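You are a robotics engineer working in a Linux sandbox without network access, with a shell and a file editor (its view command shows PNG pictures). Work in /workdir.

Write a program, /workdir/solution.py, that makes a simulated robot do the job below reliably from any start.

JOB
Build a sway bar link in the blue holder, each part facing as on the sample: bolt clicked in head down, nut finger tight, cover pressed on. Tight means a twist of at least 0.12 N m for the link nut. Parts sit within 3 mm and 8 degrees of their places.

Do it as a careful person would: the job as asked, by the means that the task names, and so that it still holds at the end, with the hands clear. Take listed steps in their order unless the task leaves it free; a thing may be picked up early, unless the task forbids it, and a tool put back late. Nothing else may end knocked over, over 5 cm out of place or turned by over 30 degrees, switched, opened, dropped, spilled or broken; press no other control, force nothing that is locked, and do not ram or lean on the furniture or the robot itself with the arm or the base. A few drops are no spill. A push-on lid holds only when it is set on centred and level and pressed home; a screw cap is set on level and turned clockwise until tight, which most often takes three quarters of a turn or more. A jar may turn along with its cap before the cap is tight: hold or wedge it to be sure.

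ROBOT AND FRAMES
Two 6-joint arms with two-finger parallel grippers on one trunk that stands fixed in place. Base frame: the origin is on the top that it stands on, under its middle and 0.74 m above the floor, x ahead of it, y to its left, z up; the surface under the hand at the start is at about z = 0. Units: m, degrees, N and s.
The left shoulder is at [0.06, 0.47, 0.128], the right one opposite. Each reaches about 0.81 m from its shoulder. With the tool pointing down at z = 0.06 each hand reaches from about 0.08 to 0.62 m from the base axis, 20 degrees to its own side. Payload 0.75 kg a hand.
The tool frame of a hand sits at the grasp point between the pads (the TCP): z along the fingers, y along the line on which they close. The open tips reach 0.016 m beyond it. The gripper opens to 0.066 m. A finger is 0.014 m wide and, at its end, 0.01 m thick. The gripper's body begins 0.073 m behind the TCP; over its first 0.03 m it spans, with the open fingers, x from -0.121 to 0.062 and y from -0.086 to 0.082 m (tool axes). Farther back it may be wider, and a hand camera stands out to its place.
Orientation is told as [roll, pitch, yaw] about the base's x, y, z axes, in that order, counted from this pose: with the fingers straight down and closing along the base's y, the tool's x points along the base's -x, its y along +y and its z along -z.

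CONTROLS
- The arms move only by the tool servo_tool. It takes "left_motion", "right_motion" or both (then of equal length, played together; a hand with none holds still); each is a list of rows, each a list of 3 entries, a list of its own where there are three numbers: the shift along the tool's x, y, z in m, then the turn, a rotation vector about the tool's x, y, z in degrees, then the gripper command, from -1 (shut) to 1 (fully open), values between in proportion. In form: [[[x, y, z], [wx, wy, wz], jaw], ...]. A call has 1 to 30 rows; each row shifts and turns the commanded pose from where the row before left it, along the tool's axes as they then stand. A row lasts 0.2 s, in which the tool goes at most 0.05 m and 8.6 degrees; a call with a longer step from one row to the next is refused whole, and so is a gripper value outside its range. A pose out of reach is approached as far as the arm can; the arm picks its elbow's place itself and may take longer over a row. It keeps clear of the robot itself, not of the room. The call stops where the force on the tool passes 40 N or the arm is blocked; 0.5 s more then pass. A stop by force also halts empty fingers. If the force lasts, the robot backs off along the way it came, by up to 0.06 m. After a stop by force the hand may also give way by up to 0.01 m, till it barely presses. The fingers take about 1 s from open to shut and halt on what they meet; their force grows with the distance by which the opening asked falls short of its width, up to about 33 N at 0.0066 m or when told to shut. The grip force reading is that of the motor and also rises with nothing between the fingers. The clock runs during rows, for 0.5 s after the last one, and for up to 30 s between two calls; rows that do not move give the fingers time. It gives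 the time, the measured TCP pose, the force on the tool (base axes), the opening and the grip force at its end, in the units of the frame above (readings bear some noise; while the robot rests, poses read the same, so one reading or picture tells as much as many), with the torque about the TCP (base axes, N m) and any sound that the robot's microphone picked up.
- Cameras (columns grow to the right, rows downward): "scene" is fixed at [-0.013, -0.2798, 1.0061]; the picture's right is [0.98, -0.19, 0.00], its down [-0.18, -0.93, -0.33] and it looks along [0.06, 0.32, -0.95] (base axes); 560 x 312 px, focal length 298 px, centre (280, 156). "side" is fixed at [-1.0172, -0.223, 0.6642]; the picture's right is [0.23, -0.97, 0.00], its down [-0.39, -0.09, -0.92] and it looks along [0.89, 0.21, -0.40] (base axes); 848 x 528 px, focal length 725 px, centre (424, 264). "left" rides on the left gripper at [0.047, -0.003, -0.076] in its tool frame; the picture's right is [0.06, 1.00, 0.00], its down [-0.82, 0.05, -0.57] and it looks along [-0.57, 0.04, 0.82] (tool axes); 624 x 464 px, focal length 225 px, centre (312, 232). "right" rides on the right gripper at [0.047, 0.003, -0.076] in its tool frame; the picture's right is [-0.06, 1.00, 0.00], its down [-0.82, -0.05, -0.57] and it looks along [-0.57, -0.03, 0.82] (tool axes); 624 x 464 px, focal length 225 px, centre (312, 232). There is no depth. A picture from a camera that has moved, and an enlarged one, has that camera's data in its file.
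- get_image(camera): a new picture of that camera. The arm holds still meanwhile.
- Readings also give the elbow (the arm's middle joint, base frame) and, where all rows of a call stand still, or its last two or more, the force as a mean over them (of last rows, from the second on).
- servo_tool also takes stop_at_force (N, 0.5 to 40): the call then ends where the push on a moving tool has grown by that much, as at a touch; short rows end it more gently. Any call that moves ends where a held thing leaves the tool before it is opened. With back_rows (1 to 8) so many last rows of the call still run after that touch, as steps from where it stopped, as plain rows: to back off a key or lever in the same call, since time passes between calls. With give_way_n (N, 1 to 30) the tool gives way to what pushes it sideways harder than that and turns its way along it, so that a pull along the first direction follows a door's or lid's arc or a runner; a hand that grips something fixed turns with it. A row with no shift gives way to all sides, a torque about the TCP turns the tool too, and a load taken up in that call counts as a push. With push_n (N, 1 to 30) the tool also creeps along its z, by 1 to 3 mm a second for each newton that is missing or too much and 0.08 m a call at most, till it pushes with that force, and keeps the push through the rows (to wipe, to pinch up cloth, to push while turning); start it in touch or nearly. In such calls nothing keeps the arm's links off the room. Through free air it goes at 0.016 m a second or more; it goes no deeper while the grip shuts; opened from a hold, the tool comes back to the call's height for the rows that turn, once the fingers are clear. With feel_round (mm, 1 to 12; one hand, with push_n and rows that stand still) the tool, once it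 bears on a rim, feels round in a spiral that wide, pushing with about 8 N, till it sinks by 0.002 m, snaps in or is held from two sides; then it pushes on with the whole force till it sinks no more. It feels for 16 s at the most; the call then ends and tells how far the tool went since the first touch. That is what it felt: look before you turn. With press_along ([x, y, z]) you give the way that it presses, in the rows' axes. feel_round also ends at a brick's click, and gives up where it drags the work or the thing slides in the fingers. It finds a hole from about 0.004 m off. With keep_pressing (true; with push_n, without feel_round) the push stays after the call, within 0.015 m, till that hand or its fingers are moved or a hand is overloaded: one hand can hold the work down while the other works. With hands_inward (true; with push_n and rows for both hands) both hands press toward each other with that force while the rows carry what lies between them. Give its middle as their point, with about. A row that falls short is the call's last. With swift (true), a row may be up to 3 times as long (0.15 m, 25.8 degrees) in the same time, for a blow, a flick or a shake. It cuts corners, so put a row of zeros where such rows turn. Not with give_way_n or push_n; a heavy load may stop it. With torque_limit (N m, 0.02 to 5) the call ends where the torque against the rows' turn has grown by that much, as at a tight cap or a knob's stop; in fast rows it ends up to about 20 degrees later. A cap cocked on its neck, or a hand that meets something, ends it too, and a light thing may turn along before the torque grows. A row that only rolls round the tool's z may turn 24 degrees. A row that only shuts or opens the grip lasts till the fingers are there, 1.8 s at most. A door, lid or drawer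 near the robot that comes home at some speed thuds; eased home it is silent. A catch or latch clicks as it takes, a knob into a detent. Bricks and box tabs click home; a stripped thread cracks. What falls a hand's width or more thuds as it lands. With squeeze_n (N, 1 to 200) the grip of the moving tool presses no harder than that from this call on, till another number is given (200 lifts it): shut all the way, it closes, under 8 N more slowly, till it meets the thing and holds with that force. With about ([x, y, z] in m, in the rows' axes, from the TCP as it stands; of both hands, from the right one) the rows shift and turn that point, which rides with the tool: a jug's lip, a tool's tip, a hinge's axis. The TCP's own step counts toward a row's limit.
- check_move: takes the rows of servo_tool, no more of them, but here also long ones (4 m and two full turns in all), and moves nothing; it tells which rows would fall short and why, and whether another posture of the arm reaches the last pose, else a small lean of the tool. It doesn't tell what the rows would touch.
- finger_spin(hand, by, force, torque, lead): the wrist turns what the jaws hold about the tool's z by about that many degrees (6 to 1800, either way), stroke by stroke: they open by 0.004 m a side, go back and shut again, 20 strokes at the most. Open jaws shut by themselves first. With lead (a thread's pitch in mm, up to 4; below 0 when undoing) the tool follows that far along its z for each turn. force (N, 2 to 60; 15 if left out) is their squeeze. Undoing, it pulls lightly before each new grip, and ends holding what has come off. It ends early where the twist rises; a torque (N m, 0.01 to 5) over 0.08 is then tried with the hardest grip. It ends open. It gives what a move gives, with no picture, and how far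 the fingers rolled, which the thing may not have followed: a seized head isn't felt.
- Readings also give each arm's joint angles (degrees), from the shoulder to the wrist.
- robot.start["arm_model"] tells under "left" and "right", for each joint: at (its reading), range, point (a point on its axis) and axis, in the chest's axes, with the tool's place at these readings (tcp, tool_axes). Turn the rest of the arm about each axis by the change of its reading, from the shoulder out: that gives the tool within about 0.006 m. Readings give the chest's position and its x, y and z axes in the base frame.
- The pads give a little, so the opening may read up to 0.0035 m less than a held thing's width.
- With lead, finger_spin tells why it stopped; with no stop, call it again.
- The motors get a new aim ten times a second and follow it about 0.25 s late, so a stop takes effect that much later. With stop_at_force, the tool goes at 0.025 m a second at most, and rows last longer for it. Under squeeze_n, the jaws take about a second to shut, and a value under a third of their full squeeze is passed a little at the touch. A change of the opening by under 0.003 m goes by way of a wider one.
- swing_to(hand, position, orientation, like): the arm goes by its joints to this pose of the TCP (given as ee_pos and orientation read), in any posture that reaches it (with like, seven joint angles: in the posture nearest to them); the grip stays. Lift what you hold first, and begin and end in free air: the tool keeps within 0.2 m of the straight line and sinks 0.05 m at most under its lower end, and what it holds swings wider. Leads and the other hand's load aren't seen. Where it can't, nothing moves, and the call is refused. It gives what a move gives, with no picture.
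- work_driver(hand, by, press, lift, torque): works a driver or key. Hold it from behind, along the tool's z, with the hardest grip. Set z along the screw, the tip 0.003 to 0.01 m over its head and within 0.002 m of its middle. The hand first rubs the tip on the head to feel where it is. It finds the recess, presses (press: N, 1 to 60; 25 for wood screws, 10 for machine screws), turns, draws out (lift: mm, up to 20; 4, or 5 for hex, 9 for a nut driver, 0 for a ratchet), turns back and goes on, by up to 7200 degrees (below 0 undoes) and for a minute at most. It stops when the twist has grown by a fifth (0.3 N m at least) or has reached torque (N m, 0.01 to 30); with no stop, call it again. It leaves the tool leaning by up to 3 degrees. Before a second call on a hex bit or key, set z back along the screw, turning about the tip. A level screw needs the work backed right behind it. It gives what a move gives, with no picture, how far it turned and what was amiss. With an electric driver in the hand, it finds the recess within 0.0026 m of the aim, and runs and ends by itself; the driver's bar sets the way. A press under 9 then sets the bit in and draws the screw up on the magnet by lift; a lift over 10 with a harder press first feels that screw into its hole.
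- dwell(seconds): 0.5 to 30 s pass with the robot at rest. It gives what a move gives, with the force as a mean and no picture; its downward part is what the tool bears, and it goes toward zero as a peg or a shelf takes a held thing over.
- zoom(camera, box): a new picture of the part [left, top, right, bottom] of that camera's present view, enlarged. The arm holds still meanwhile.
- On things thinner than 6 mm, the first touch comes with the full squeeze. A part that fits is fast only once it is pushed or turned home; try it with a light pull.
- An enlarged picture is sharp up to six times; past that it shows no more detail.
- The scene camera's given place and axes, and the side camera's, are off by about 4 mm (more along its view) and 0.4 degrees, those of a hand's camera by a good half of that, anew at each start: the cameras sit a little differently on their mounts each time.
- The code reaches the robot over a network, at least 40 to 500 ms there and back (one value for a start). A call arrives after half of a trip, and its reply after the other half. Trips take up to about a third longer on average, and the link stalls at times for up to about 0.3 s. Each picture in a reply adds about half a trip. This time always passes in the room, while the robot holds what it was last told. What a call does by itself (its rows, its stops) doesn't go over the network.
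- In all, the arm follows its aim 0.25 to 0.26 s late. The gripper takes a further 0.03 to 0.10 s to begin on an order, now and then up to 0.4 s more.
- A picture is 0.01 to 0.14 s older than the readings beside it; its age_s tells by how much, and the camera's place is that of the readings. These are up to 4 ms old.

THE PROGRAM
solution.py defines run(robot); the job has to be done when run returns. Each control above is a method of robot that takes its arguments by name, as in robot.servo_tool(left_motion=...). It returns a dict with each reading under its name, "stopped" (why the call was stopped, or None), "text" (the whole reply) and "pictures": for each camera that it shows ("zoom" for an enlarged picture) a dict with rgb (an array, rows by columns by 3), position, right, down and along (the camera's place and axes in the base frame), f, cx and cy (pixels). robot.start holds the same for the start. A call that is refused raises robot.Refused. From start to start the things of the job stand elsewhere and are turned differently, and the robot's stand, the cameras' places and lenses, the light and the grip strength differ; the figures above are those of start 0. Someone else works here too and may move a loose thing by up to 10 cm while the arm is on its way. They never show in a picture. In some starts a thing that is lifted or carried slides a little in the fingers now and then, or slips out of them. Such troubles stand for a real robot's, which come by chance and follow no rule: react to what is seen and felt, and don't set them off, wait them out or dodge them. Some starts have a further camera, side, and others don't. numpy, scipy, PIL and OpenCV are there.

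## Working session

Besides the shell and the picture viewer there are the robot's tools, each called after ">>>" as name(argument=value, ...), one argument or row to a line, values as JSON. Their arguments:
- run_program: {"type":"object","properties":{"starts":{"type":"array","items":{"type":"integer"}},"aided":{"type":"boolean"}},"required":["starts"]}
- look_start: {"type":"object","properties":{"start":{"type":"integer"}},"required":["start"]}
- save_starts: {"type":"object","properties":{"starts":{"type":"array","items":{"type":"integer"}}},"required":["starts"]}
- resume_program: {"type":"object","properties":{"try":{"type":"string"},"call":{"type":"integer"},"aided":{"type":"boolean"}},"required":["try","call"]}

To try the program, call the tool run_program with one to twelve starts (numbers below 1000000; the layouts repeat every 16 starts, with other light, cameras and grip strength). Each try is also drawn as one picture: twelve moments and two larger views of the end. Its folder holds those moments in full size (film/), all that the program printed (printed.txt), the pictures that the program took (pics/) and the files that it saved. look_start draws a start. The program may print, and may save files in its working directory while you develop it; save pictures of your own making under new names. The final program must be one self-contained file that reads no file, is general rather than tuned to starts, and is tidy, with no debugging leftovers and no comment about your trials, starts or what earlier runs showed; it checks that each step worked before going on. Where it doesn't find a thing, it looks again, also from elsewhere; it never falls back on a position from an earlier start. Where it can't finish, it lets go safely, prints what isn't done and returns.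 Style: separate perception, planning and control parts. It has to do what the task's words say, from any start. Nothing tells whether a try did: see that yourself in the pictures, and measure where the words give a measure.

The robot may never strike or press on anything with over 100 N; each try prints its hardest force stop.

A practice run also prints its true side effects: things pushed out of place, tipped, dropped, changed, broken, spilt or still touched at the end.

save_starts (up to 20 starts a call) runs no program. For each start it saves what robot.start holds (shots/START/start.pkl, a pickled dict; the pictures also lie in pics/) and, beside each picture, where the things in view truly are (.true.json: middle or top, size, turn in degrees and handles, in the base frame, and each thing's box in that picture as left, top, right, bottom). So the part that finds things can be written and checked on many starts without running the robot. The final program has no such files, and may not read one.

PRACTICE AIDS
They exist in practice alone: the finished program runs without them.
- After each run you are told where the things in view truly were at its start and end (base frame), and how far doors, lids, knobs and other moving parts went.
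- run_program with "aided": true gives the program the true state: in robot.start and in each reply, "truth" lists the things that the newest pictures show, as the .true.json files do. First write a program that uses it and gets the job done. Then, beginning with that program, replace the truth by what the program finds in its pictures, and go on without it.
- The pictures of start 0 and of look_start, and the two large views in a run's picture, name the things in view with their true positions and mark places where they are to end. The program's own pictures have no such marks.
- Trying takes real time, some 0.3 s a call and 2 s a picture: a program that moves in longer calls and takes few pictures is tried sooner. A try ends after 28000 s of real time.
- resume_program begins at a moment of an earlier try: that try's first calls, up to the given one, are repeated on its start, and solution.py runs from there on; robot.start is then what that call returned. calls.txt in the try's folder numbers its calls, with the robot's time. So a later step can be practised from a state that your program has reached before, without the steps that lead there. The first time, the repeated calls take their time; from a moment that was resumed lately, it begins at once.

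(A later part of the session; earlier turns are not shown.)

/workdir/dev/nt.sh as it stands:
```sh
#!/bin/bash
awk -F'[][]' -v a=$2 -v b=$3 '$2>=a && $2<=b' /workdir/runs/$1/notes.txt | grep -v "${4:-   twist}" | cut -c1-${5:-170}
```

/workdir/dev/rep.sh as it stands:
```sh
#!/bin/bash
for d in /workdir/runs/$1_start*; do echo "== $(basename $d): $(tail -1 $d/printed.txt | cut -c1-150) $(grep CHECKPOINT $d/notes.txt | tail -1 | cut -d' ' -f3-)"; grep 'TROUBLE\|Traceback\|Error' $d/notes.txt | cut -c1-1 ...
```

>>> run_program(
  starts=[164,165,166,167,168,169,170,171,172,173],
)

```text
start 164: the program ran to its end; ended at 1388 s after 761 calls; force stops 0; side effects: none; picture: runs/058_start164/film.png
truly, at the start (base frame, m): dished washer middle [0.18, -0.207, 0.023], turned 80.0 degrees; red bushing middle [-0.032, -0.18, 0.01], turned 134.0 degrees; red bushing middle [0.154, 0.136, 0.029], turned 95.0 degrees; dished washer middle [0.019, 0.19, 0.018], turned 95.0 degrees; black spacer middle [0.271, -0.338, 0.028], turned -67.0 degrees; dished washer middle [0.089, 0.13, 0.023], turned 95.0 degrees; red bushing middle [0.098, 0.289, 0.01], turned -42.0 degrees; red bushing middle [0.116, -0.196, 0.029], turned 80.0 degrees; dished washer middle [0.232, -0.283, 0.018], turned 80.0 degrees; long link bolt middle [0.104, -0.26, 0.091], turned 80.0 degrees; link nut middle [0.148, 0.2, 0.023], turned 95.0 degrees; yellow nut cover middle [0.104, -0.034, 0.017], turned 92.0 degrees; bolt board middle [0.174, -0.242, 0.017], turned 80.0 degrees; nut board middle [0.086, 0.165, 0.013], turned 95.0 degrees
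truly, at the end (base frame, m): dished washer middle [0.129, 0.0, 0.132], turned 74.0 degrees; red bushing middle [0.13, 0.0, 0.041], turned 118.0 degrees; red bushing middle [0.13, 0.0, 0.062], turned 100.0 degrees; dished washer middle [0.13, 0.0, 0.07], turned 101.0 degrees; black spacer middle [0.13, 0.0, 0.101], turned -14.0 degrees; dished washer middle [0.13, -0.001, 0.033], turned 74.0 degrees; red bushing middle [0.129, 0.0, 0.141], turned -17.0 degrees; red bushing middle [0.13, 0.0, 0.162], turned 76.0 degrees; dished washer middle [0.13, 0.0, 0.17], turned 105.0 degrees; long link bolt middle [0.13, 0.0, 0.104], turned 90.0 degrees; link nut middle [0.13, 0.0, 0.178], turned 38.0 degrees; yellow nut cover middle [0.13, 0.0, 0.183], turned 15.0 degrees; bolt board middle [0.174, -0.241, 0.017], turned 80.0 degrees; nut board middle [0.086, 0.165, 0.013], turned 95.0 degrees
Trying again: a cover is not where it was seen.
The link is built: bolt clicked in, nut tight, cover pressed on.

start 165: the program ran to its end; ended at 1440 s after 800 calls; force stops 0; side effects: none; picture: runs/058_start165/film.png
truly, at the start (base frame, m): dished washer middle [0.157, 0.109, 0.023], turned -105.0 degrees; red bushing middle [0.14, 0.189, 0.023], turned -177.0 degrees; red bushing middle [0.082, -0.226, 0.029], turned -126.0 degrees; dished washer middle [0.149, -0.355, 0.018], turned -126.0 degrees; black spacer middle [0.2, -0.063, 0.008], turned 179.0 degrees; dished washer middle [0.135, -0.264, 0.023], turned -126.0 degrees; red bushing middle [0.211, -0.313, 0.019], turned -92.0 degrees; red bushing middle [0.219, 0.092, 0.029], turned -105.0 degrees; dished washer middle [0.111, 0.189, 0.018], turned -105.0 degrees; long link bolt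 middle [0.237, 0.154, 0.091], turned -105.0 degrees; link nut middle [0.044, -0.278, 0.023], turned -126.0 degrees; yellow nut cover middle [0.246, -0.066, 0.009], turned 59.0 degrees; sample sign middle [0.34, -0.265, 0.023], turned -90.0 degrees; washer fluid jug middle [0.54, -0.52, 0.135], turned -82.0 degrees; grease tube middle [0.54, 0.31, 0.075], turned -96.0 degrees; sample link middle [0.34, -0.14, 0.094], turned -90.0 degrees
truly, at the end (base frame, m): dished washer middle [0.12, -0.05, 0.132], turned -99.0 degrees; red bushing middle [0.121, -0.05, 0.041], turned 83.0 degrees; red bushing middle [0.121, -0.05, 0.062], turned -135.0 degrees; dished washer middle [0.12, -0.05, 0.07], turned -122.0 degrees; black spacer middle [0.121, -0.05, 0.101], turned -151.0 degrees; dished washer middle [0.12, -0.05, 0.033], turned -133.0 degrees; red bushing middle [0.12, -0.05, 0.141], turned -14.0 degrees; red bushing middle [0.12, -0.05, 0.162], turned -104.0 degrees; dished washer middle [0.12, -0.051, 0.17], turned -114.0 degrees; long link bolt middle [0.12, -0.05, 0.104], turned -150.0 degrees; link nut middle [0.12, -0.05, 0.178], turned -161.0 degrees; yellow nut cover middle [0.12, -0.05, 0.183], turned 49.0 degrees; washer fluid jug middle [0.54, -0.52, 0.135], turned -82.0 degrees; sample sign middle [0.34, -0.265, 0.023], turned -90.0 degrees; nut board middle [0.114, -0.292, 0.013], turned -126.0 degrees; grease tube middle [0.54, 0.31, 0.075], turned -96.0 degrees
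The link is built: bolt clicked in, nut tight, cover pressed on.

start 166: the program ran to its end; ended at 1437 s after 895 calls; force stops 0; side effects: none; picture: runs/058_start166/film.png
truly, at the start (base frame, m): dished washer middle [0.152, 0.252, 0.023], turned -72.0 degrees; red bushing middle [0.092, 0.324, 0.019], turned 157.0 degrees; red bushing middle [0.1, -0.074, 0.029], turned -95.0 degrees; dished washer middle [0.223, -0.151, 0.018], turned -95.0 degrees; black spacer middle [0.133, 0.02, 0.036], turned -49.0 degrees; dished washer middle [0.164, -0.08, 0.023], turned -95.0 degrees; red bushing middle [0.039, -0.249, 0.01], turned -164.0 degrees; red bushing middle [0.214, 0.271, 0.029], turned -72.0 degrees; dished washer middle [0.071, 0.294, 0.018], turned -72.0 degrees; long link bolt middle [0.194, 0.333, 0.091], turned -72.0 degrees; link nut middle [0.094, -0.139, 0.023], turned -95.0 degrees; yellow nut cover middle [-0.022, -0.108, 0.009], turned -88.0 degrees; sample link middle [0.34, -0.04, 0.094], turned -90.0 degrees; sample sign middle [0.34, -0.165, 0.023], turned -90.0 degrees; nut board middle [0.161, -0.115, 0.013], turned -95.0 degrees; bolt board middle [0.142, 0.285, 0.017], turned -72.0 degrees
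truly, at the end (base frame, m): dished washer middle [0.119, 0.05, 0.132], turned -105.0 degrees; red bushing middle [0.12, 0.05, 0.041], turned -168.0 degrees; dished washer middle [0.12, 0.049, 0.07], turned -78.0 degrees; black spacer middle [0.12, 0.05, 0.101], turned -44.0 degrees; dished washer middle [0.12, 0.05, 0.033], turned -127.0 degrees; red bushing middle [0.12, 0.05, 0.141], turned 176.0 degrees; red bushing middle [0.12, 0.05, 0.162], turned -103.0 degrees; dished washer middle [0.12, 0.05, 0.17], turned 59.0 degrees; long link bolt middle [0.12, 0.05, 0.104], turned -90.0 degrees; link nut middle [0.12, 0.05, 0.178], turned -121.0 degrees; yellow nut cover middle [0.12, 0.05, 0.183], turned -141.0 degrees; washer fluid jug middle [0.54, -0.42, 0.135], turned -82.0 degrees; bolt board middle [0.142, 0.285, 0.017], turned -72.0 degrees; grease tube middle [0.54, 0.41, 0.075], turned -96.0 degrees; sample sign middle [0.34, -0.165, 0.023], turned -90.0 degrees
The link is built: bolt clicked in, nut tight, cover pressed on.

start 167: the program ran to its end; ended at 1166 s after 893 calls; force stops 0; side effects: none; picture: runs/058_start167/film.png
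truly, at the start (base frame, m): dished washer middle [0.192, 0.128, 0.023], turned -70.0 degrees; red bushing middle [0.087, 0.22, 0.013], turned -145.0 degrees; red bushing middle [0.046, -0.245, 0.029], turned -108.0 degrees; dished washer middle [0.15, -0.346, 0.018], turned -108.0 degrees; black spacer middle [0.215, -0.086, 0.028], turned 139.0 degrees; dished washer middle [0.108, -0.265, 0.023], turned -108.0 degrees; red bushing middle [0.091, -0.087, 0.018], turned 58.0 degrees; red bushing middle [0.253, 0.15, 0.029], turned -70.0 degrees; dished washer middle [0.108, 0.167, 0.018], turned -70.0 degrees; long link bolt middle [0.231, 0.211, 0.091], turned -70.0 degrees; link nut middle [0.026, -0.307, 0.023], turned -108.0 degrees; yellow nut cover middle [0.115, -0.155, 0.009], turned 145.0 degrees; sample link middle [0.29, -0.14, 0.094], turned -90.0 degrees; sample sign middle [0.29, -0.265, 0.023], turned -90.0 degrees; bolt board middle [0.18, 0.161, 0.017], turned -70.0 degrees; grease tube middle [0.49, 0.31, 0.075], turned -96.0 degrees
truly, at the end (base frame, m): dished washer middle [0.069, -0.05, 0.032], turned -122.0 degrees; red bushing middle [0.07, -0.05, 0.141], turned -22.0 degrees; red bushing middle [0.071, -0.05, 0.161], turned -117.0 degrees; dished washer middle [0.07, -0.05, 0.17], turned -78.0 degrees; black spacer middle [0.07, -0.05, 0.101], turned -140.0 degrees; dished washer middle [0.071, -0.05, 0.132], turned -124.0 degrees; red bushing middle [0.07, -0.05, 0.041], turned -137.0 degrees; red bushing middle [0.07, -0.05, 0.062], turned -92.0 degrees; dished washer middle [0.07, -0.049, 0.07], turned -86.0 degrees; long link bolt middle [0.07, -0.05, 0.104], turned -89.0 degrees; link nut middle [0.07, -0.05, 0.178], turned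 -163.0 degrees; yellow nut cover middle [0.07, -0.05, 0.183], turned 161.0 degrees; washer fluid jug middle [0.49, -0.52, 0.135], turned -82.0 degrees; sample sign middle [0.29, -0.265, 0.023], turned -90.0 degrees; grease tube middle [0.49, 0.31, 0.075], turned -96.0 degrees; nut board middle [0.098, -0.298, 0.013], turned -108.0 degrees
The link is built: bolt clicked in, nut tight, cover pressed on.

start 168: the program ran to its end; ended at 1179 s after 690 calls; force stops 0; side effects: none; picture: runs/058_start168/film.png
truly, at the start (base frame, m): dished washer middle [0.047, 0.209, 0.023], turned -96.0 degrees; red bushing middle [0.216, -0.016, 0.01], turned 173.0 degrees; red bushing middle [0.047, -0.157, 0.029], turned -81.0 degrees; dished washer middle [0.185, -0.201, 0.018], turned -81.0 degrees; black spacer middle [0.282, 0.077, 0.028], turned 33.0 degrees; dished washer middle [0.111, -0.147, 0.023], turned -81.0 degrees; red bushing middle [0.159, 0.124, 0.01], turned 114.0 degrees; red bushing middle [0.112, 0.202, 0.029], turned -96.0 degrees; dished washer middle [-0.01, 0.28, 0.018], turned -96.0 degrees; long link bolt middle [0.119, 0.266, 0.091], turned -96.0 degrees; link nut middle [0.057, -0.221, 0.023], turned -81.0 degrees; yellow nut cover middle [0.289, -0.134, 0.009], turned 140.0 degrees; sample link middle [0.34, -0.04, 0.094], turned -90.0 degrees; sample sign middle [0.34, -0.165, 0.023], turned -90.0 degrees; grease tube middle [0.54, 0.41, 0.075], turned -96.0 degrees; nut board middle [0.117, -0.181, 0.013], turned -81.0 degrees
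truly, at the end (base frame, m): dished washer middle [0.12, 0.049, 0.032], turned -108.0 degrees; red bushing middle [0.12, 0.049, 0.041], turned 161.0 degrees; red bushing middle [0.12, 0.05, 0.161], turned -100.0 degrees; dished washer middle [0.12, 0.049, 0.17], turned -68.0 degrees; black spacer middle [0.119, 0.05, 0.101], turned 51.0 degrees; dished washer middle [0.12, 0.05, 0.132], turned -107.0 degrees; red bushing middle [0.12, 0.05, 0.141], turned 94.0 degrees; red bushing middle [0.12, 0.05, 0.062], turned -103.0 degrees; dished washer middle [0.119, 0.05, 0.07], turned -73.0 degrees; long link bolt middle [0.12, 0.05, 0.104], turned -90.0 degrees; link nut middle [0.12, 0.05, 0.178], turned -110.0 degrees; yellow nut cover middle [0.12, 0.05, 0.183], turned -144.0 degrees; washer fluid jug middle [0.54, -0.42, 0.135], turned -82.0 degrees; grease tube middle [0.54, 0.41, 0.075], turned -96.0 degrees; sample sign middle [0.34, -0.165, 0.023], turned -90.0 degrees; bolt board middle [0.051, 0.243, 0.017], turned -96.0 degrees
Trying again: a bushing is not where it was seen.
The link is built: bolt clicked in, nut tight, cover pressed on.

start 169: the program ran to its end; ended at 1110 s after 735 calls; force stops 0; side effects: none; picture: runs/058_start169/film.png
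truly, at the start (base frame, m): dished washer middle [0.125, 0.144, 0.023], turned -60.0 degrees; red bushing middle [0.273, 0.05, 0.01], turned 171.0 degrees; red bushing middle [0.032, -0.17, 0.029], turned -109.0 degrees; dished washer middle [0.132, -0.274, 0.018], turned -109.0 degrees; black spacer middle [0.219, -0.094, 0.028], turned -145.0 degrees; dished washer middle [0.093, -0.191, 0.023], turned -109.0 degrees; red bushing middle [0.098, 0.046, 0.01], turned 55.0 degrees; red bushing middle [0.181, 0.177, 0.029], turned -60.0 degrees; dished washer middle [0.036, 0.168, 0.018], turned -60.0 degrees; long link bolt middle [0.149, 0.233, 0.091], turned -60.0 degrees; link nut middle [0.01, -0.231, 0.023], turned -109.0 degrees; yellow nut cover middle [0.254, -0.148, 0.009], turned 23.0 degrees; sample link middle [0.34, -0.14, 0.094], turned -90.0 degrees; sample sign middle [0.34, -0.265, 0.023], turned -90.0 degrees; bolt board middle [0.108, 0.175, 0.017], turned -60.0 degrees; nut board middle [0.081, -0.224, 0.013], turned -109.0 degrees
truly, at the end (base frame, m): dished washer middle [0.121, -0.05, 0.132], turned -31.0 degrees; red bushing middle [0.121, -0.05, 0.041], turned 174.0 degrees; red bushing middle [0.12, -0.05, 0.062], turned -135.0 degrees; dished washer middle [0.12, -0.05, 0.07], turned -99.0 degrees; black spacer middle [0.12, -0.05, 0.101], turned -131.0 degrees; dished washer middle [0.12, -0.051, 0.033], turned -131.0 degrees; red bushing middle [0.12, -0.05, 0.141], turned -47.0 degrees; red bushing middle [0.12, -0.05, 0.162], turned -83.0 degrees; dished washer middle [0.121, -0.05, 0.17], turned -63.0 degrees; long link bolt middle [0.12, -0.05, 0.104], turned -90.0 degrees; link nut middle [0.12, -0.05, 0.178], turned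 -158.0 degrees; yellow nut cover middle [0.12, -0.05, 0.183], turned 38.0 degrees; washer fluid jug middle [0.54, -0.52, 0.135], turned -82.0 degrees; sample sign middle [0.34, -0.265, 0.023], turned -90.0 degrees; grease tube middle [0.54, 0.31, 0.075], turned -96.0 degrees; sample link middle [0.34, -0.14, 0.094], turned -90.0 degrees
The link is built: bolt clicked in, nut tight, cover pressed on.

start 170: the program ran to its end; ended at 1337 s after 712 calls; force stops 0; side effects: none; picture: runs/058_start170/film.png
truly, at the start (base frame, m): dished washer middle [0.205, 0.226, 0.023], turned -114.0 degrees; red bushing middle [0.325, 0.345, 0.01], turned 83.0 degrees; red bushing middle [0.105, -0.14, 0.029], turned -95.0 degrees; dished washer middle [0.23, -0.216, 0.018], turned -95.0 degrees; black spacer middle [0.194, 0.039, 0.028], turned 16.0 degrees; dished washer middle [0.17, -0.146, 0.023], turned -95.0 degrees; red bushing middle [0.137, 0.027, 0.018], turned 167.0 degrees; red bushing middle [0.264, 0.199, 0.029], turned -114.0 degrees; dished washer middle [0.172, 0.311, 0.018], turned -114.0 degrees; long link bolt middle [0.291, 0.259, 0.091], turned -114.0 degrees; link nut middle [0.1, -0.205, 0.023], turned -95.0 degrees; yellow nut cover middle [0.211, -0.012, 0.009], turned -140.0 degrees; sample link middle [0.34, -0.04, 0.094], turned -90.0 degrees; sample sign middle [0.34, -0.165, 0.023], turned -90.0 degrees; nut board middle [0.167, -0.181, 0.013], turned -95.0 degrees; grease tube middle [0.54, 0.41, 0.075], turned -96.0 degrees
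truly, at the end (base frame, m): dished washer middle [0.12, 0.05, 0.032], turned -141.0 degrees; red bushing middle [0.12, 0.05, 0.141], turned -132.0 degrees; red bushing middle [0.12, 0.051, 0.161], turned -103.0 degrees; dished washer middle [0.12, 0.051, 0.17], turned -72.0 degrees; black spacer middle [0.12, 0.051, 0.101], turned 48.0 degrees; dished washer middle [0.12, 0.05, 0.132], turned -109.0 degrees; red bushing middle [0.12, 0.05, 0.041], turned 154.0 degrees; red bushing middle [0.12, 0.05, 0.062], turned -139.0 degrees; dished washer middle [0.12, 0.05, 0.07], turned -116.0 degrees; long link bolt middle [0.12, 0.05, 0.104], turned -150.0 degrees; link nut middle [0.12, 0.05, 0.178], turned -144.0 degrees; yellow nut cover middle [0.12, 0.05, 0.183], turned -156.0 degrees; washer fluid jug middle [0.54, -0.42, 0.135], turned -82.0 degrees; grease tube middle [0.54, 0.41, 0.075], turned -96.0 degrees; bolt board middle [0.219, 0.258, 0.017], turned -114.0 degrees; sample sign middle [0.34, -0.165, 0.023], turned -90.0 degrees
The link is built: bolt clicked in, nut tight, cover pressed on.

start 171: the program ran to its end; ended at 1186 s after 709 calls; force stops 0; side effects: none; picture: runs/058_start171/film.png
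truly, at the start (base frame, m): dished washer middle [0.095, 0.136, 0.023], turned -79.0 degrees; red bushing middle [0.199, 0.047, 0.01], turned -39.0 degrees; red bushing middle [0.095, -0.213, 0.029], turned -87.0 degrees; dished washer middle [0.228, -0.272, 0.018], turned -87.0 degrees; black spacer middle [0.122, 0.062, 0.028], turned 163.0 degrees; dished washer middle [0.16, -0.21, 0.023], turned -87.0 degrees; red bushing middle [0.221, -0.084, 0.01], turned 170.0 degrees; red bushing middle [0.158, 0.148, 0.029], turned -79.0 degrees; dished washer middle [0.019, 0.187, 0.018], turned -79.0 degrees; long link bolt middle [0.146, 0.211, 0.091], turned -79.0 degrees; link nut middle [0.098, -0.278, 0.023], turned -87.0 degrees; yellow nut cover middle [0.014, -0.312, 0.009], turned -126.0 degrees; sample link middle [0.34, -0.14, 0.094], turned -90.0 degrees; sample sign middle [0.34, -0.265, 0.023], turned -90.0 degrees; nut board middle [0.161, -0.245, 0.013], turned -87.0 degrees; grease tube middle [0.54, 0.31, 0.075], turned -96.0 degrees
truly, at the end (base frame, m): dished washer middle [0.12, -0.05, 0.032], turned -89.0 degrees; red bushing middle [0.12, -0.05, 0.141], turned -40.0 degrees; red bushing middle [0.121, -0.05, 0.161], turned -106.0 degrees; dished washer middle [0.119, -0.05, 0.17], turned -67.0 degrees; black spacer middle [0.12, -0.05, 0.101], turned 163.0 degrees; dished washer middle [0.12, -0.049, 0.132], turned -50.0 degrees; red bushing middle [0.12, -0.05, 0.041], turned -165.0 degrees; red bushing middle [0.12, -0.05, 0.062], turned -76.0 degrees; dished washer middle [0.119, -0.05, 0.07], turned -60.0 degrees; long link bolt middle [0.12, -0.05, 0.104], turned -90.0 degrees; yellow nut cover middle [0.12, -0.05, 0.183], turned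 -156.0 degrees; washer fluid jug middle [0.54, -0.52, 0.135], turned -82.0 degrees; sample sign middle [0.34, -0.265, 0.023], turned -90.0 degrees; nut board middle [0.162, -0.245, 0.013], turned -87.0 degrees; grease tube middle [0.54, 0.31, 0.075], turned -96.0 degrees; sample link middle [0.34, -0.14, 0.094], turned -90.0 degrees
Trying again: the bushing has turned in the fingers.
The link is built: bolt clicked in, nut tight, cover pressed on.

start 172: the program ran to its end; ended at 748 s after 454 calls; force stops 0; side effects: link spacer on the floor; picture: runs/058_start172/film.png
truly, at the start (base frame, m): dished washer middle [0.073, 0.175, 0.023], turned -70.0 degrees; red bushing middle [0.258, 0.123, 0.01], turned -98.0 degrees; red bushing middle [0.077, -0.154, 0.029], turned -76.0 degrees; dished washer middle [0.219, -0.187, 0.018], turned -76.0 degrees; black spacer middle [0.056, 0.061, 0.008], turned 74.0 degrees; dished washer middle [0.14, -0.139, 0.023], turned -76.0 degrees; red bushing middle [0.189, -0.185, 0.023], turned -99.0 degrees; red bushing middle [0.135, 0.197, 0.029], turned -70.0 degrees; dished washer middle [-0.01, 0.215, 0.018], turned -70.0 degrees; long link bolt middle [0.113, 0.258, 0.091], turned -70.0 degrees; link nut middle [0.093, -0.218, 0.023], turned -76.0 degrees; yellow nut cover middle [0.329, 0.107, 0.009], turned 10.0 degrees; sample link middle [0.34, -0.04, 0.094], turned -90.0 degrees; sample sign middle [0.34, -0.165, 0.023], turned -90.0 degrees; nut board middle [0.149, -0.173, 0.013], turned -76.0 degrees; bolt board middle [0.062, 0.208, 0.017], turned -70.0 degrees
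truly, at the end (base frame, m): dished washer middle [0.073, 0.175, 0.023], turned -70.0 degrees; red bushing middle [0.12, 0.05, 0.041], turned -131.0 degrees; red bushing middle [0.12, 0.05, 0.062], turned -83.0 degrees; dished washer middle [0.12, 0.05, 0.071], turned -1.0 degrees; black spacer middle [-0.405, 0.406, -0.732], turned 110.0 degrees; dished washer middle [0.12, 0.049, 0.033], turned -41.0 degrees; red bushing middle [0.195, -0.186, 0.019], turned -99.0 degrees; red bushing middle [0.135, 0.197, 0.029], turned -70.0 degrees; dished washer middle [-0.01, 0.215, 0.018], turned -70.0 degrees; long link bolt middle [0.12, 0.05, 0.104], turned -90.0 degrees; link nut middle [0.093, -0.218, 0.023], turned -76.0 degrees; yellow nut cover middle [0.329, 0.107, 0.009], turned 10.0 degrees; washer fluid jug middle [0.54, -0.42, 0.135], turned -82.0 degrees; sample sign middle [0.34, -0.165, 0.023], turned -90.0 degrees; nut board middle [0.149, -0.173, 0.013], turned -76.0 degrees; bolt board middle [0.062, 0.208, 0.017], turned -70.0 degrees
Trying again: a spacer is not where it was seen.
Trying again: the left arm was stopped: stopped in row 10 (left hand): the held thing left the tool; the commanded pose is now the measured one.
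Trying again: a spacer is not where it was seen.
Trying again: a spacer is not where it was seen.
Trying again: a spacer is not where it was seen.
Trying again: a spacer is not where it was seen.
Trying again: a spacer is not where it was seen.
Trying again: a spacer is not where it was seen.
Trying again: a spacer is not where it was seen.
Trying again: a spacer is not where it was seen.
Stopped, because a spacer is not where it was seen. Not done: spacer, washer, bushing, bushing, washer, nut, cover

start 173: the program ran to its end; ended at 1125 s after 779 calls; force stops 0; side effects: none; picture: runs/058_start173/film.png
truly, at the start (base frame, m): dished washer middle [0.233, 0.13, 0.023], turned -92.0 degrees; red bushing middle [0.256, 0.005, 0.01], turned -126.0 degrees; red bushing middle [0.072, -0.188, 0.029], turned -95.0 degrees; dished washer middle [0.196, -0.263, 0.018], turned -95.0 degrees; black spacer middle [0.14, -0.095, 0.036], turned 139.0 degrees; dished washer middle [0.137, -0.193, 0.023], turned -95.0 degrees; red bushing middle [0.092, -0.344, 0.01], turned -20.0 degrees; red bushing middle [0.298, 0.128, 0.029], turned -92.0 degrees; dished washer middle [0.17, 0.197, 0.018], turned -92.0 degrees; long link bolt middle [0.3, 0.193, 0.091], turned -92.0 degrees; link nut middle [0.067, -0.253, 0.023], turned -95.0 degrees; yellow nut cover middle [0.203, 0.028, 0.009], turned 169.0 degrees; sample link middle [0.34, -0.14, 0.094], turned -90.0 degrees; bolt board middle [0.234, 0.165, 0.017], turned -92.0 degrees; sample sign middle [0.34, -0.265, 0.023], turned -90.0 degrees; nut board middle [0.134, -0.228, 0.013], turned -95.0 degrees
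truly, at the end (base frame, m): dished washer middle [0.12, -0.05, 0.132], turned -139.0 degrees; red bushing middle [0.12, -0.05, 0.041], turned -149.0 degrees; red bushing middle [0.121, -0.05, 0.062], turned -104.0 degrees; dished washer middle [0.119, -0.05, 0.07], turned -74.0 degrees; black spacer middle [0.12, -0.05, 0.101], turned -157.0 degrees; dished washer middle [0.12, -0.05, 0.033], turned -101.0 degrees; red bushing middle [0.12, -0.05, 0.141], turned -106.0 degrees; red bushing middle [0.12, -0.05, 0.161], turned -173.0 degrees; dished washer middle [0.12, -0.051, 0.17], turned -163.0 degrees; long link bolt middle [0.12, -0.05, 0.104], turned -150.0 degrees; link nut middle [0.12, -0.05, 0.178], turned 126.0 degrees; yellow nut cover middle [0.12, -0.05, 0.183], turned 171.0 degrees; washer fluid jug middle [0.54, -0.52, 0.135], turned -82.0 degrees; sample sign middle [0.34, -0.265, 0.023], turned -90.0 degrees; grease tube middle [0.54, 0.31, 0.075], turned -96.0 degrees; nut board middle [0.134, -0.228, 0.013], turned -95.0 degrees
The link is built: bolt clicked in, nut tight, cover pressed on.
```

```bash
cd /workdir/dev; ./rep.sh 058
```

```text
== 058_start164: The link is built: bolt clicked in, nut tight, cover pressed on. held cover t=1335
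[675] a cover is not where it was seen
== 058_start165: The link is built: bolt clicked in, nut tight, cover pressed on. held cover t=1397
== 058_start166: The link is built: bolt clicked in, nut tight, cover pressed on. held cover t=1382
== 058_start167: The link is built: bolt clicked in, nut tight, cover pressed on. held cover t=1134
== 058_start168: The link is built: bolt clicked in, nut tight, cover pressed on. held cover t=1137
[116] a bushing is not where it was seen
== 058_start169: The link is built: bolt clicked in, nut tight, cover pressed on. held cover t=1077
== 058_start170: The link is built: bolt clicked in, nut tight, cover pressed on. held cover t=1302
== 058_start171: The link is built: bolt clicked in, nut tight, cover pressed on. held cover t=1132
[164] the bushing has turned in the fingers
== 058_start172: Stopped, because a spacer is not where it was seen. Not done: spacer, washer, bushing, bushing, washer, nut, cover held spacer t=508
[52] a spacer is not where it was seen
[308] the left arm was stopped: stopped in row 10 (left hand): the held thing left the tool; the commanded pose is now the measured one
[331] a spacer is not where it was seen
[346] a spacer is not where it was seen
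[361] a spacer is not where it was seen
[376] a spacer is not where it was seen
== 058_start173: The link is built: bolt clicked in, nut tight, cover pressed on. held cover t=1098
```

```bash
cd /workdir/dev; ./nt.sh 058_start172 40 110 '   seen' 220 | grep -v "fixture\|settled"; echo ....; ./nt.sh 058_start172 290 332 '   seen' 320
```

```text
[44] tips right 0.63
[48] sample 0.8934419 1.6508698 [ 0.33 -0.04] [ 0.34 -0.04 -0.  ] -0.6581829079205438 0.604388924843317
[48] CHECKPOINT bearings t=108
[52] examined spacer [ 64.7  228.29  36.63] [-0.15 -0.04  0.99] -> [ 72.74 222.46  36.12] [-0.06  0.04  1.  ] [(0.16, 8), (0.13, 7), (0.15, 9), (0.11, 0), (0.08, 91)]
[52] TROUBLE a spacer is not where it was seen
[65] sample 0.85885036 1.7568011 [ 0.33 -0.04] [ 0.34 -0.04 -0.  ] 89.06822117709777 0.599974389066247
[67] examined spacer [57.28 60.16  7.12] [ 0.96 -0.27 -0.01] -> [56.9  58.8   8.48] [ 0.96 -0.27  0.01] [(0.74, 90), (0.74, 90), (0.37, 90), (0.21, 91), (0.06, 1)]
[67] CHECKPOINT step 0 t=148
[70] TAKE bolt ('bolt board', 3) left cost 0.3 clearance 7 bite 8.0 axis [ 0.03 -0.17 -0.98]
[72] refit bolt 0.67 [-0.16 -0.69 -0.11  0.05 -0.22  0.02] [115.36 256.27  90.89]
[74] refit bolt 0.74 [ 0.19 -0.1   0.16  0.23  0.06  0.  ] [115.55 256.17  91.05]
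[76] gripped 8.9 [-0.07 -0.21 -0.01]
[78]    end 0.68 [ -3.55   0.08 -21.26]
[79] load 0.66 [ 0.06 -0.06 -0.39  0.33  0.03  0.27] [ 8.95 -0.06 47.68] [-10.24   0.12 -56.37]
[79] OFFER left cost 0.4 [-80.22   7.57  94.27  -3.47  68.42  20.07]
[79] CHECKPOINT held bolt t=162
[84]    end 0.73 [ -3.24   0.09 -21.45]
[85] load 0.59 [ 0.2   0.   -0.18 -0.   -0.1  -0.06] [ 9.15 -0.06 47.5 ] [-10.14   0.13 -56.39]
[91]    end 0.74 [ -3.61   0.08 -21.23]
[92] load 0.6 [-0.2   0.    0.15  0.02  0.14  0.14] [ 8.95 -0.06 47.65] [-10.28   0.12 -56.37]
[94]    end 0.75 [ -3.25   0.09 -21.43]
[95] load 0.61 [ 0.19 -0.   -0.17 -0.01 -0.14 -0.03] [ 9.14 -0.06 47.48] [-10.14   0.12 -56.39]
[96] sunk [-0.71  0.71 -4.21]
[97] HEARD heard: snap
[97] pressed 7 [-1.36  0.73 -5.32] [-2.3 14.5  4.2]
[102] sight 0.63 148 [-0.76 -1.45 -0.05  0.31 -0.22  0.04] [121.2   47.09 173.95]
[102] CHECKPOINT step 1 t=197
[102] TAKE washer ('nut board', 1) right cost 0.6 clearance 7 bite 6.0 axis [ 0.11  0.13 -0.98]
[106] refit washer 0.75 [ 1.15  0.5  -0.41  0.28  0.22  0.  ] [ 141.49 -139.96   22.09]
[108] refit washer 0.69 [ 0.18 -0.14  0.33  0.01 -0.08 -0.  ] [ 141.66 -140.09   22.42]
....
[290] settled 0 [-0.2   0.67  0.51] 1.54 [-0.21  0.49 -0.09] drift [0. 0. 0. 0. 0. 0.] [-0.07  0.12 -0.16 -0.32  0.04 -0.14]
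[291] load 0.56 [ 0.17  0.06 -0.38 -0.03  1.23 -0.21] [-6.18  0.39 18.05] [57.27 -0.49  1.77]
[292] sight 0.52 136 [-3.22  0.38  2.8   0.19 -0.46 -0.06] [118.74  48.92 176.8 ]
[298] settled 5 [-0.04 -0.22 -0.45] 0.23 [ 0.14  1.04 -0.11] drift [ 0.03  0.09  0.   -0.01 -0.03 -0.05] [-0.04  0.21 -0.13 -0.49  0.1  -0.16]
[299] load 0.57 [ 0.01 -0.03  0.04 -0.03  0.05  0.09] [-6.17  0.36 18.08] [57.27 -0.4   1.73]
[304] settled 5 [0.09 0.54 0.07] 0.69 [ 0.1  -1.39  0.14] drift [ 0.   -0.06  0.   -0.04  0.11  0.02] [-0.04  0.15 -0.13 -0.53  0.21 -0.15]
[305] load 0.6 [-0.03 -0.05  0.12 -0.05 -0.07  0.17] [-6.2   0.31 18.2 ] [57.27 -0.24  1.79]
[306] settled 1 [0.08 0.17 0.02] 0.31 [ 0.23 -0.3  -0.04] drift [ 0.   -0.04  0.    0.09 -0.02  0.  ] [-0.04  0.11 -0.13 -0.43  0.19 -0.15]
[307] load 0.59 [ 0.03  0.04 -0.05  0.04  0.02 -0.12] [-6.17  0.35 18.15] [57.27 -0.36  1.77]
[307] settled 0 [ 0.05  0.38 -0.47] 0.43 [ 0.11 -0.38  0.04] drift [0. 0. 0. 0. 0. 0.] [-0.04  0.11 -0.13 -0.43  0.19 -0.15]
[308] HEARD heard: thud
[308] STOPPED heard: thud | stopped in row 10 (left hand): the held thing left the tool; the commanded pose is now the measured one
[308] TROUBLE the left arm was stopped: stopped in row 10 (left hand): the held thing left the tool; the commanded pose is now the measured one
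[309] HEARD heard: thud, thud
[313] sight 0.2 258 [ 2.95 -1.45  3.04 -0.05 -0.53 -0.14] [124.91  47.1  104.04]
[315] sight 0.22 252 [ 0.14  3.96 -0.85 -0.3  -0.26 -0.  ] [122.1   52.5  100.15]
[317] sight 0.25 259 [ 2.03 -0.85 -0.96 -0.1  -0.59 -0.08] [123.99  47.7  100.04]
[329] sample 0.883338 1.6980532 [ 0.33 -0.04] [ 0.34 -0.04 -0.  ] 89.12157052772737 0.6006613918068116
[331] examined spacer [  82.92 -143.9    36.18] [-0.12  0.04  0.99] -> [  74.51 -149.54   29.94] [-0.12  0.06  0.99] [(0.09, 8), (0.08, 89), (0.07, 8), (0.07, 10), (0.03, 1)]
[331] TROUBLE a spacer is not where it was seen
```

View /workdir/runs/058_start172/film.png

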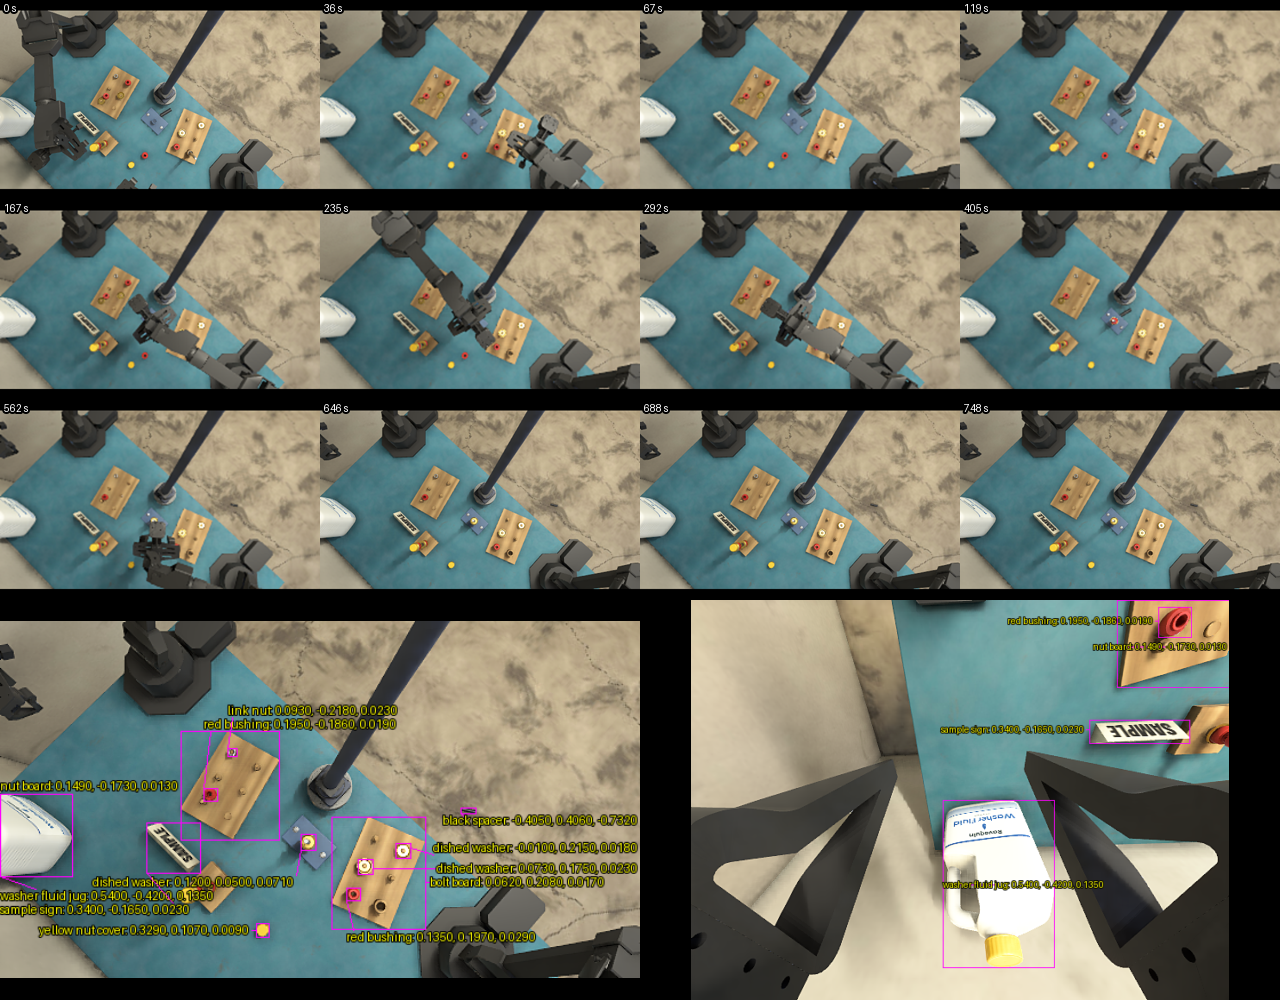

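```bash
cd /workdir/dev; ./nt.sh 058_start172 262 292 '   seen' 220; grep -h "TAKE spacer" ../runs/05[4-8]_start1??/notes.txt | cut -d' ' -f4-14 | head -60
```

```text
[262] load 0.76 [-0.01 -0.    0.03 -0.04 -0.03  0.05] [ 2.25  0.   12.44] [ 9.81  0.01 56.45]
[263] down [ -0.35  -0.78 -34.18]
[264] down [ -0.27  -0.96 -59.08]
[265] down [ -0.33  -0.77 -74.27]
[272] sight 0.76 303 [-0.29 -1.57  1.01 -0.06 -0.14  0.  ] [121.68  46.97  71.01]
[272] CHECKPOINT step 5 t=483
[272] TAKE spacer None left cost 5.8 clearance 4 bite 2.4 axis [-0.09 -0.33 -0.94]
[274] refit spacer 0.74 [-0.06  0.67  0.55  0.06  0.23 -0.41] [56.84 59.47  9.03]
[276] refit spacer 0.7 [-0.08 -0.14 -0.4   0.21  0.71 -0.22] [56.75 59.33  8.63]
[277] settled 1 [1.06 0.02 0.09] 1.06 [0.15 0.11 0.34] drift [ 0.    0.    0.    0.16  0.   -0.01] [-0.1   0.04 -0.07  0.19 -0.09 -0.21]
[283] BLOCKED 5 [ 0.26 -0.11 -2.45] drift [ 0.    0.8   0.    0.01 -0.74 -0.01] [-0.1   1.03 -0.12  0.01 -0.92 -0.14]
[284] UNSETTLED [ 0.26 -0.44 -2.33] [0.08 0.25 0.23] drift [ 0.    0.4   0.    0.01 -0.37 -0.  ] [-0.1   0.63 -0.12  0.   -0.55 -0.14]
[285] gripped 14.9 [-0.38 -3.1   2.24]
[287] load 0.56 [ 0.12  0.33  1.92  0.05 -1.51 -0.16] [-6.34  0.33 18.43] [57.22 -0.29  3.  ]
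[287] OFFER left cost 3.4 [-56.3   36.8   75.53 -72.85 119.26 118.03]
[287] CHECKPOINT held spacer t=508
[290] settled 0 [-0.2   0.67  0.51] 1.54 [-0.21  0.49 -0.09] drift [0. 0. 0. 0. 0. 0.] [-0.07  0.12 -0.16 -0.32  0.04 -0.14]
[291] load 0.56 [ 0.17  0.06 -0.38 -0.03  1.23 -0.21] [-6.18  0.39 18.05] [57.27 -0.49  1.77]
[292] sight 0.52 136 [-3.22  0.38  2.8   0.19 -0.46 -0.06] [118.74  48.92 176.8 ]
None left cost 0.6 clearance 7 bite 8.0 axis [ 0.15
None right cost 0.6 clearance 7 bite 8.0 axis [ 0.05
None left cost 0.8 clearance 7 bite 8.0 axis [-0.1 
None right cost 0.5 clearance 7 bite 8.0 axis [ 0.02
None left cost 5.3 clearance 4 bite 2.5 axis [-0.08 -0.33
None right cost 1.0 clearance 7 bite 8.0 axis [-0. 
None right cost 0.6 clearance 7 bite 8.0 axis [ 0.04
None left cost 1.4 clearance 7 bite 8.0 axis [-0. 
None right cost 0.5 clearance 7 bite 8.0 axis [ 0.07
None left cost 1.0 clearance 3 bite 8.0 axis [ 0.05
None left cost 1.1 clearance 7 bite 4.3 axis [-0.58 -0.3
None right cost 1.1 clearance 7 bite 8.0 axis [-0. 
None right cost 0.5 clearance 7 bite 8.0 axis [ 0.05
None left cost 0.6 clearance 7 bite 8.0 axis [-0.02 -0.18
None left cost 1.8 clearance 7 bite 8.0 axis [-0.02 
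None right cost 0.6 clearance 7 bite 8.0 axis [-0.05 
None right cost 0.5 clearance 7 bite 8.0 axis [ 0.14
None left cost 1.9 clearance 7 bite 4.6 axis [-0.47 
None left cost 2.0 clearance 7 bite 8.0 axis [-0. 
None left cost 0.5 clearance 7 bite 8.0 axis [ 0.07
None right cost 0.8 clearance 7 bite 8.0 axis [ 0.17
None left cost 0.6 clearance 7 bite 8.0 axis [-0.02 -0.17
None right cost 0.5 clearance 7 bite 8.0 axis [ 0.07
None left cost 0.8 clearance 7 bite 8.0 axis [-0.09 -0.16
None right cost 0.6 clearance 7 bite 8.0 axis [ 0.03
None left cost 5.8 clearance 4 bite 2.4 axis [-0.09 -0.33
None right cost 0.9 clearance 7 bite 8.0 axis [-0. 
None right cost 0.5 clearance 7 bite 8.0 axis [ 0.02
```

```bash
cd /workdir/runs; for d in 04[6-9]_start* 05[0-8]_start1??; do [ -f $d/notes.txt ] && s=${d##*start} && awk -v d="$d L$((s%16))" '/TAKE/{k=$3; t=$0} /SET DOWN/{ if(k=="spacer") print d, substr(t,1,90), "|", substr($0,1,110)}' $d/notes.txt; done; for d in 04[6-9]_start* 05[0-8]_start1??; do [ -f $d/notes.txt ] && s=${d##*start} && grep -h "TAKE" $d/notes.txt | awk -v d="$d L$((s%16))" '{for(i=1;i<=NF;i++){if($i=="cost")c=$(i+1); if($i=="bite")b=$(i+1)}; if(c>3|| (b<3.5 && $3!="nut")) print d,$0}' | cut -c1-130; done
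```

```text
046_start109 L13 [49] TAKE spacer None right cost 1.0 clearance 7 bite 8.0 axis [ 0.   -0.01 -1.  ] | [61] SET DOWN [221.69 -77.31  27.07] axis [ 0.  0. -1.] tilt 0.9643381626300553
046_start110 L14 [49] TAKE spacer None left cost 1.5 clearance 7 bite 8.0 axis [-0.   -0.01 -1.  ] | [60] SET DOWN [301.15  57.85  28.48] axis [ 0.  0. -1.] tilt 0.28786602245963516
046_start111 L15 [261] TAKE spacer None left cost 1.2 clearance 2 bite 8.0 axis [ 0.04  0.5  -0.87] | [273] SET DOWN [238.29  81.62  31.3 ] axis [ 0.  0. -1.] tilt 89.02684924777512
046_start112 L0 [49] TAKE spacer None right cost 1.3 clearance 7 bite 8.0 axis [-0.   -0.01 -1.  ] | [58] SET DOWN [200.22   1.62  29.14] axis [ 0.  0. -1.] tilt 0.3573656065548565
047_start117 L5 [329] TAKE spacer None right cost 0.8 clearance 7 bite 5.3 axis [-0.44  0.03 -0.9 ] | [350] SET DOWN [ -29.83 -136.33   27.61] axis [ 0.85 -0.31 -0.42] tilt 2.4402375187084155
047_start118 L6 [49] TAKE spacer None left cost 2.0 clearance 7 bite 8.0 axis [ 0. -0. -1.] | [63] SET DOWN [261.24  97.87  26.58] axis [ 0.  0. -1.] tilt 1.1378676653686708
047_start126 L14 [48] TAKE spacer None left cost 1.4 clearance 7 bite 8.0 axis [-0.   -0.01 -1.  ] | [58] SET DOWN [320.82  58.41  27.28] axis [ 0.  0. -1.] tilt 0.30462265621625123
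047_start127 L15 [255] TAKE spacer None left cost 1.1 clearance 3 bite 8.0 axis [ 0.04  0.5  -0.87] | [264] SET DOWN [258.18 103.6   31.71] axis [ 0.  0. -1.] tilt 89.33486127628922
047_start128 L0 [50] TAKE spacer None right cost 1.2 clearance 7 bite 8.0 axis [-0.   -0.01 -1.  ] | [58] SET DOWN [200.14   1.83  28.03] axis [ 0.  0. -1.] tilt 0.1555977723209809
048_start141 L13 [49] TAKE spacer None right cost 1.7 clearance 7 bite 8.0 axis [-0.01 -0.03 -1.  ] | [57] SET DOWN [221.01 -78.06  28.02] axis [ 0.  0. -1.] tilt 0.6046292574329446
050_start143 L15 [278] TAKE spacer None left cost 1.0 clearance 3 bite 8.0 axis [ 0.04  0.5  -0.87] | [286] SET DOWN [257.88 102.72  30.14] axis [ 0.  0. -1.] tilt 89.06557998220498
050_start144 L0 [48] TAKE spacer None right cost 1.2 clearance 7 bite 8.0 axis [ 0.   -0.01 -1.  ] | [60] SET DOWN [200.33   2.24  31.24] axis [ 0.  0. -1.] tilt 0.6042243181965709
051_start150 L6 [65] TAKE spacer None right cost 2.2 clearance 7 bite 8.0 axis [ 0.1   0.25 -0.96] | [78] SET DOWN [260.01  99.87  28.25] axis [ 0.04  0.25 -0.97] tilt 0.8878359627365408
054_start157 L13 [49] TAKE spacer None right cost 1.0 clearance 7 bite 8.0 axis [-0.   -0.01 -1.  ] | [57] SET DOWN [220.71 -78.57  27.84] axis [ 0.  0. -1.] tilt 0.363007385761734
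057_start158 L14 [49] TAKE spacer None left cost 1.4 clearance 7 bite 8.0 axis [-0.   -0.01 -1.  ] | [60] SET DOWN [280.54  39.37  30.74] axis [ 0.  0. -1.] tilt 1.0362727588981375
057_start159 L15 [232] TAKE spacer None left cost 1.0 clearance 3 bite 8.0 axis [ 0.05  0.64 -0.77] | [240] SET DOWN [258.01 103.56  29.2 ] axis [ 0.  0. -1.] tilt 89.99815552647382
057_start160 L0 [49] TAKE spacer None right cost 1.1 clearance 7 bite 8.0 axis [-0.   -0.01 -1.  ] | [60] SET DOWN [200.26   1.61  29.27] axis [ 0.  0. -1.] tilt 0.5737655515672578
058_start166 L6 [49] TAKE spacer None left cost 2.0 clearance 7 bite 8.0 axis [-0.   -0.01 -1.  ] | [59] SET DOWN [260.31  78.25  27.96] axis [ 0.  0. -1.] tilt 0.5424710784217891
058_start173 L13 [49] TAKE spacer None right cost 0.9 clearance 7 bite 8.0 axis [-0.   -0.01 -1.  ] | [58] SET DOWN [220.68 -78.78  28.16] axis [ 0.  0. -1.] tilt 0.49235966734244524
046_start108 L12 [235] TAKE spacer None left cost 5.5 clearance 4 bite 2.6 axis [-0.08 -0.33 -0.94]
046_start111 L15 [328] TAKE spacer None left cost 3.6 clearance 7 bite 6.6 axis [-0.64 -0.31 -0.7 ]
046_start111 L15 [360] TAKE spacer None left cost 3.5 clearance 4 bite 3.3 axis [-0.66  0.03 -0.75]
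046_start111 L15 [390] TAKE spacer None left cost 4.0 clearance 4 bite 3.2 axis [-0.41 -0.51 -0.75]
046_start111 L15 [414] TAKE spacer None left cost 6.6 clearance 4 bite 1.6 axis [ 0.25  0.44 -0.86]
046_start112 L0 [470] TAKE nut ('nut board', 3) right cost 6.5 clearance 7 bite 2.5 axis [ 0.  0. -1.]
046_start112 L0 [748] TAKE cover None right cost 2.6 clearance 4 bite 2.7 axis [-0.1  -0.49 -0.87]
047_start119 L7 [585] TAKE nut ('nut board', 3) right cost 3.8 clearance 7 bite 2.5 axis [ 0.  0. -1.]
047_start128 L0 [435] TAKE nut ('nut board', 3) right cost 6.5 clearance 7 bite 2.5 axis [ 0.  0. -1.]
047_start128 L0 [708] TAKE cover None right cost 6.9 clearance 7 bite 1.8 axis [-0.01 -0.26 -0.96]
048_start131 L3 [477] TAKE nut None left cost 4.2 clearance 7 bite 1.6 axis [-0.03  0.03 -1.  ]
050_start144 L0 [503] TAKE nut ('nut board', 3) right cost 6.8 clearance 7 bite 2.5 axis [ 0.  0. -1.]
050_start144 L0 [812] TAKE cover None right cost 5.9 clearance 4 bite 1.9 axis [-0.06 -0.26 -0.96]
051_start146 L2 [522] TAKE bushing None right cost 3.8 clearance 7 bite 3.8 axis [-0.29  0.76 -0.59]
051_start146 L2 [584] TAKE washer None right cost 2.0 clearance 7 bite 1.7 axis [-0.01  0.   -1.  ]
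051_start147 L3 [374] TAKE bushing None left cost 8.0 clearance 7 bite 2.5 axis [-0.24 -0.48 -0.84]
051_start148 L4 [506] TAKE bushing None right cost 5.9 clearance 7 bite 2.8 axis [-0.08  0.67 -0.73]
051_start150 L6 [615] TAKE washer None right cost 1.9 clearance 7 bite 1.7 axis [ 0.  0. -1.]
054_start156 L12 [241] TAKE spacer None left cost 5.3 clearance 4 bite 2.5 axis [-0.08 -0.33 -0.94]
057_start160 L0 [475] TAKE nut ('nut board', 3) right cost 6.9 clearance 7 bite 2.5 axis [ 0.  0. -1.]
057_start160 L0 [776] TAKE cover None right cost 1.9 clearance 7 bite 3.0 axis [-0.11 -0.49 -0.86]
057_start162 L2 [160] TAKE bushing None left cost 3.7 clearance 7 bite 7.0 axis [-0.18 -0.09 -0.98]
058_start164 L4 [435] TAKE nut ('nut board', 3) left cost 3.1 clearance 7 bite 2.5 axis [ 0.  0. -1.]
058_start164 L4 [710] TAKE cover None left cost 3.5 clearance 7 bite 4.0 axis [-0.05  0.25 -0.97]
058_start167 L7 [622] TAKE nut ('nut board', 3) right cost 3.7 clearance 7 bite 2.5 axis [ 0.  0. -1.]
058_start172 L12 [272] TAKE spacer None left cost 5.8 clearance 4 bite 2.4 axis [-0.09 -0.33 -0.94]
```

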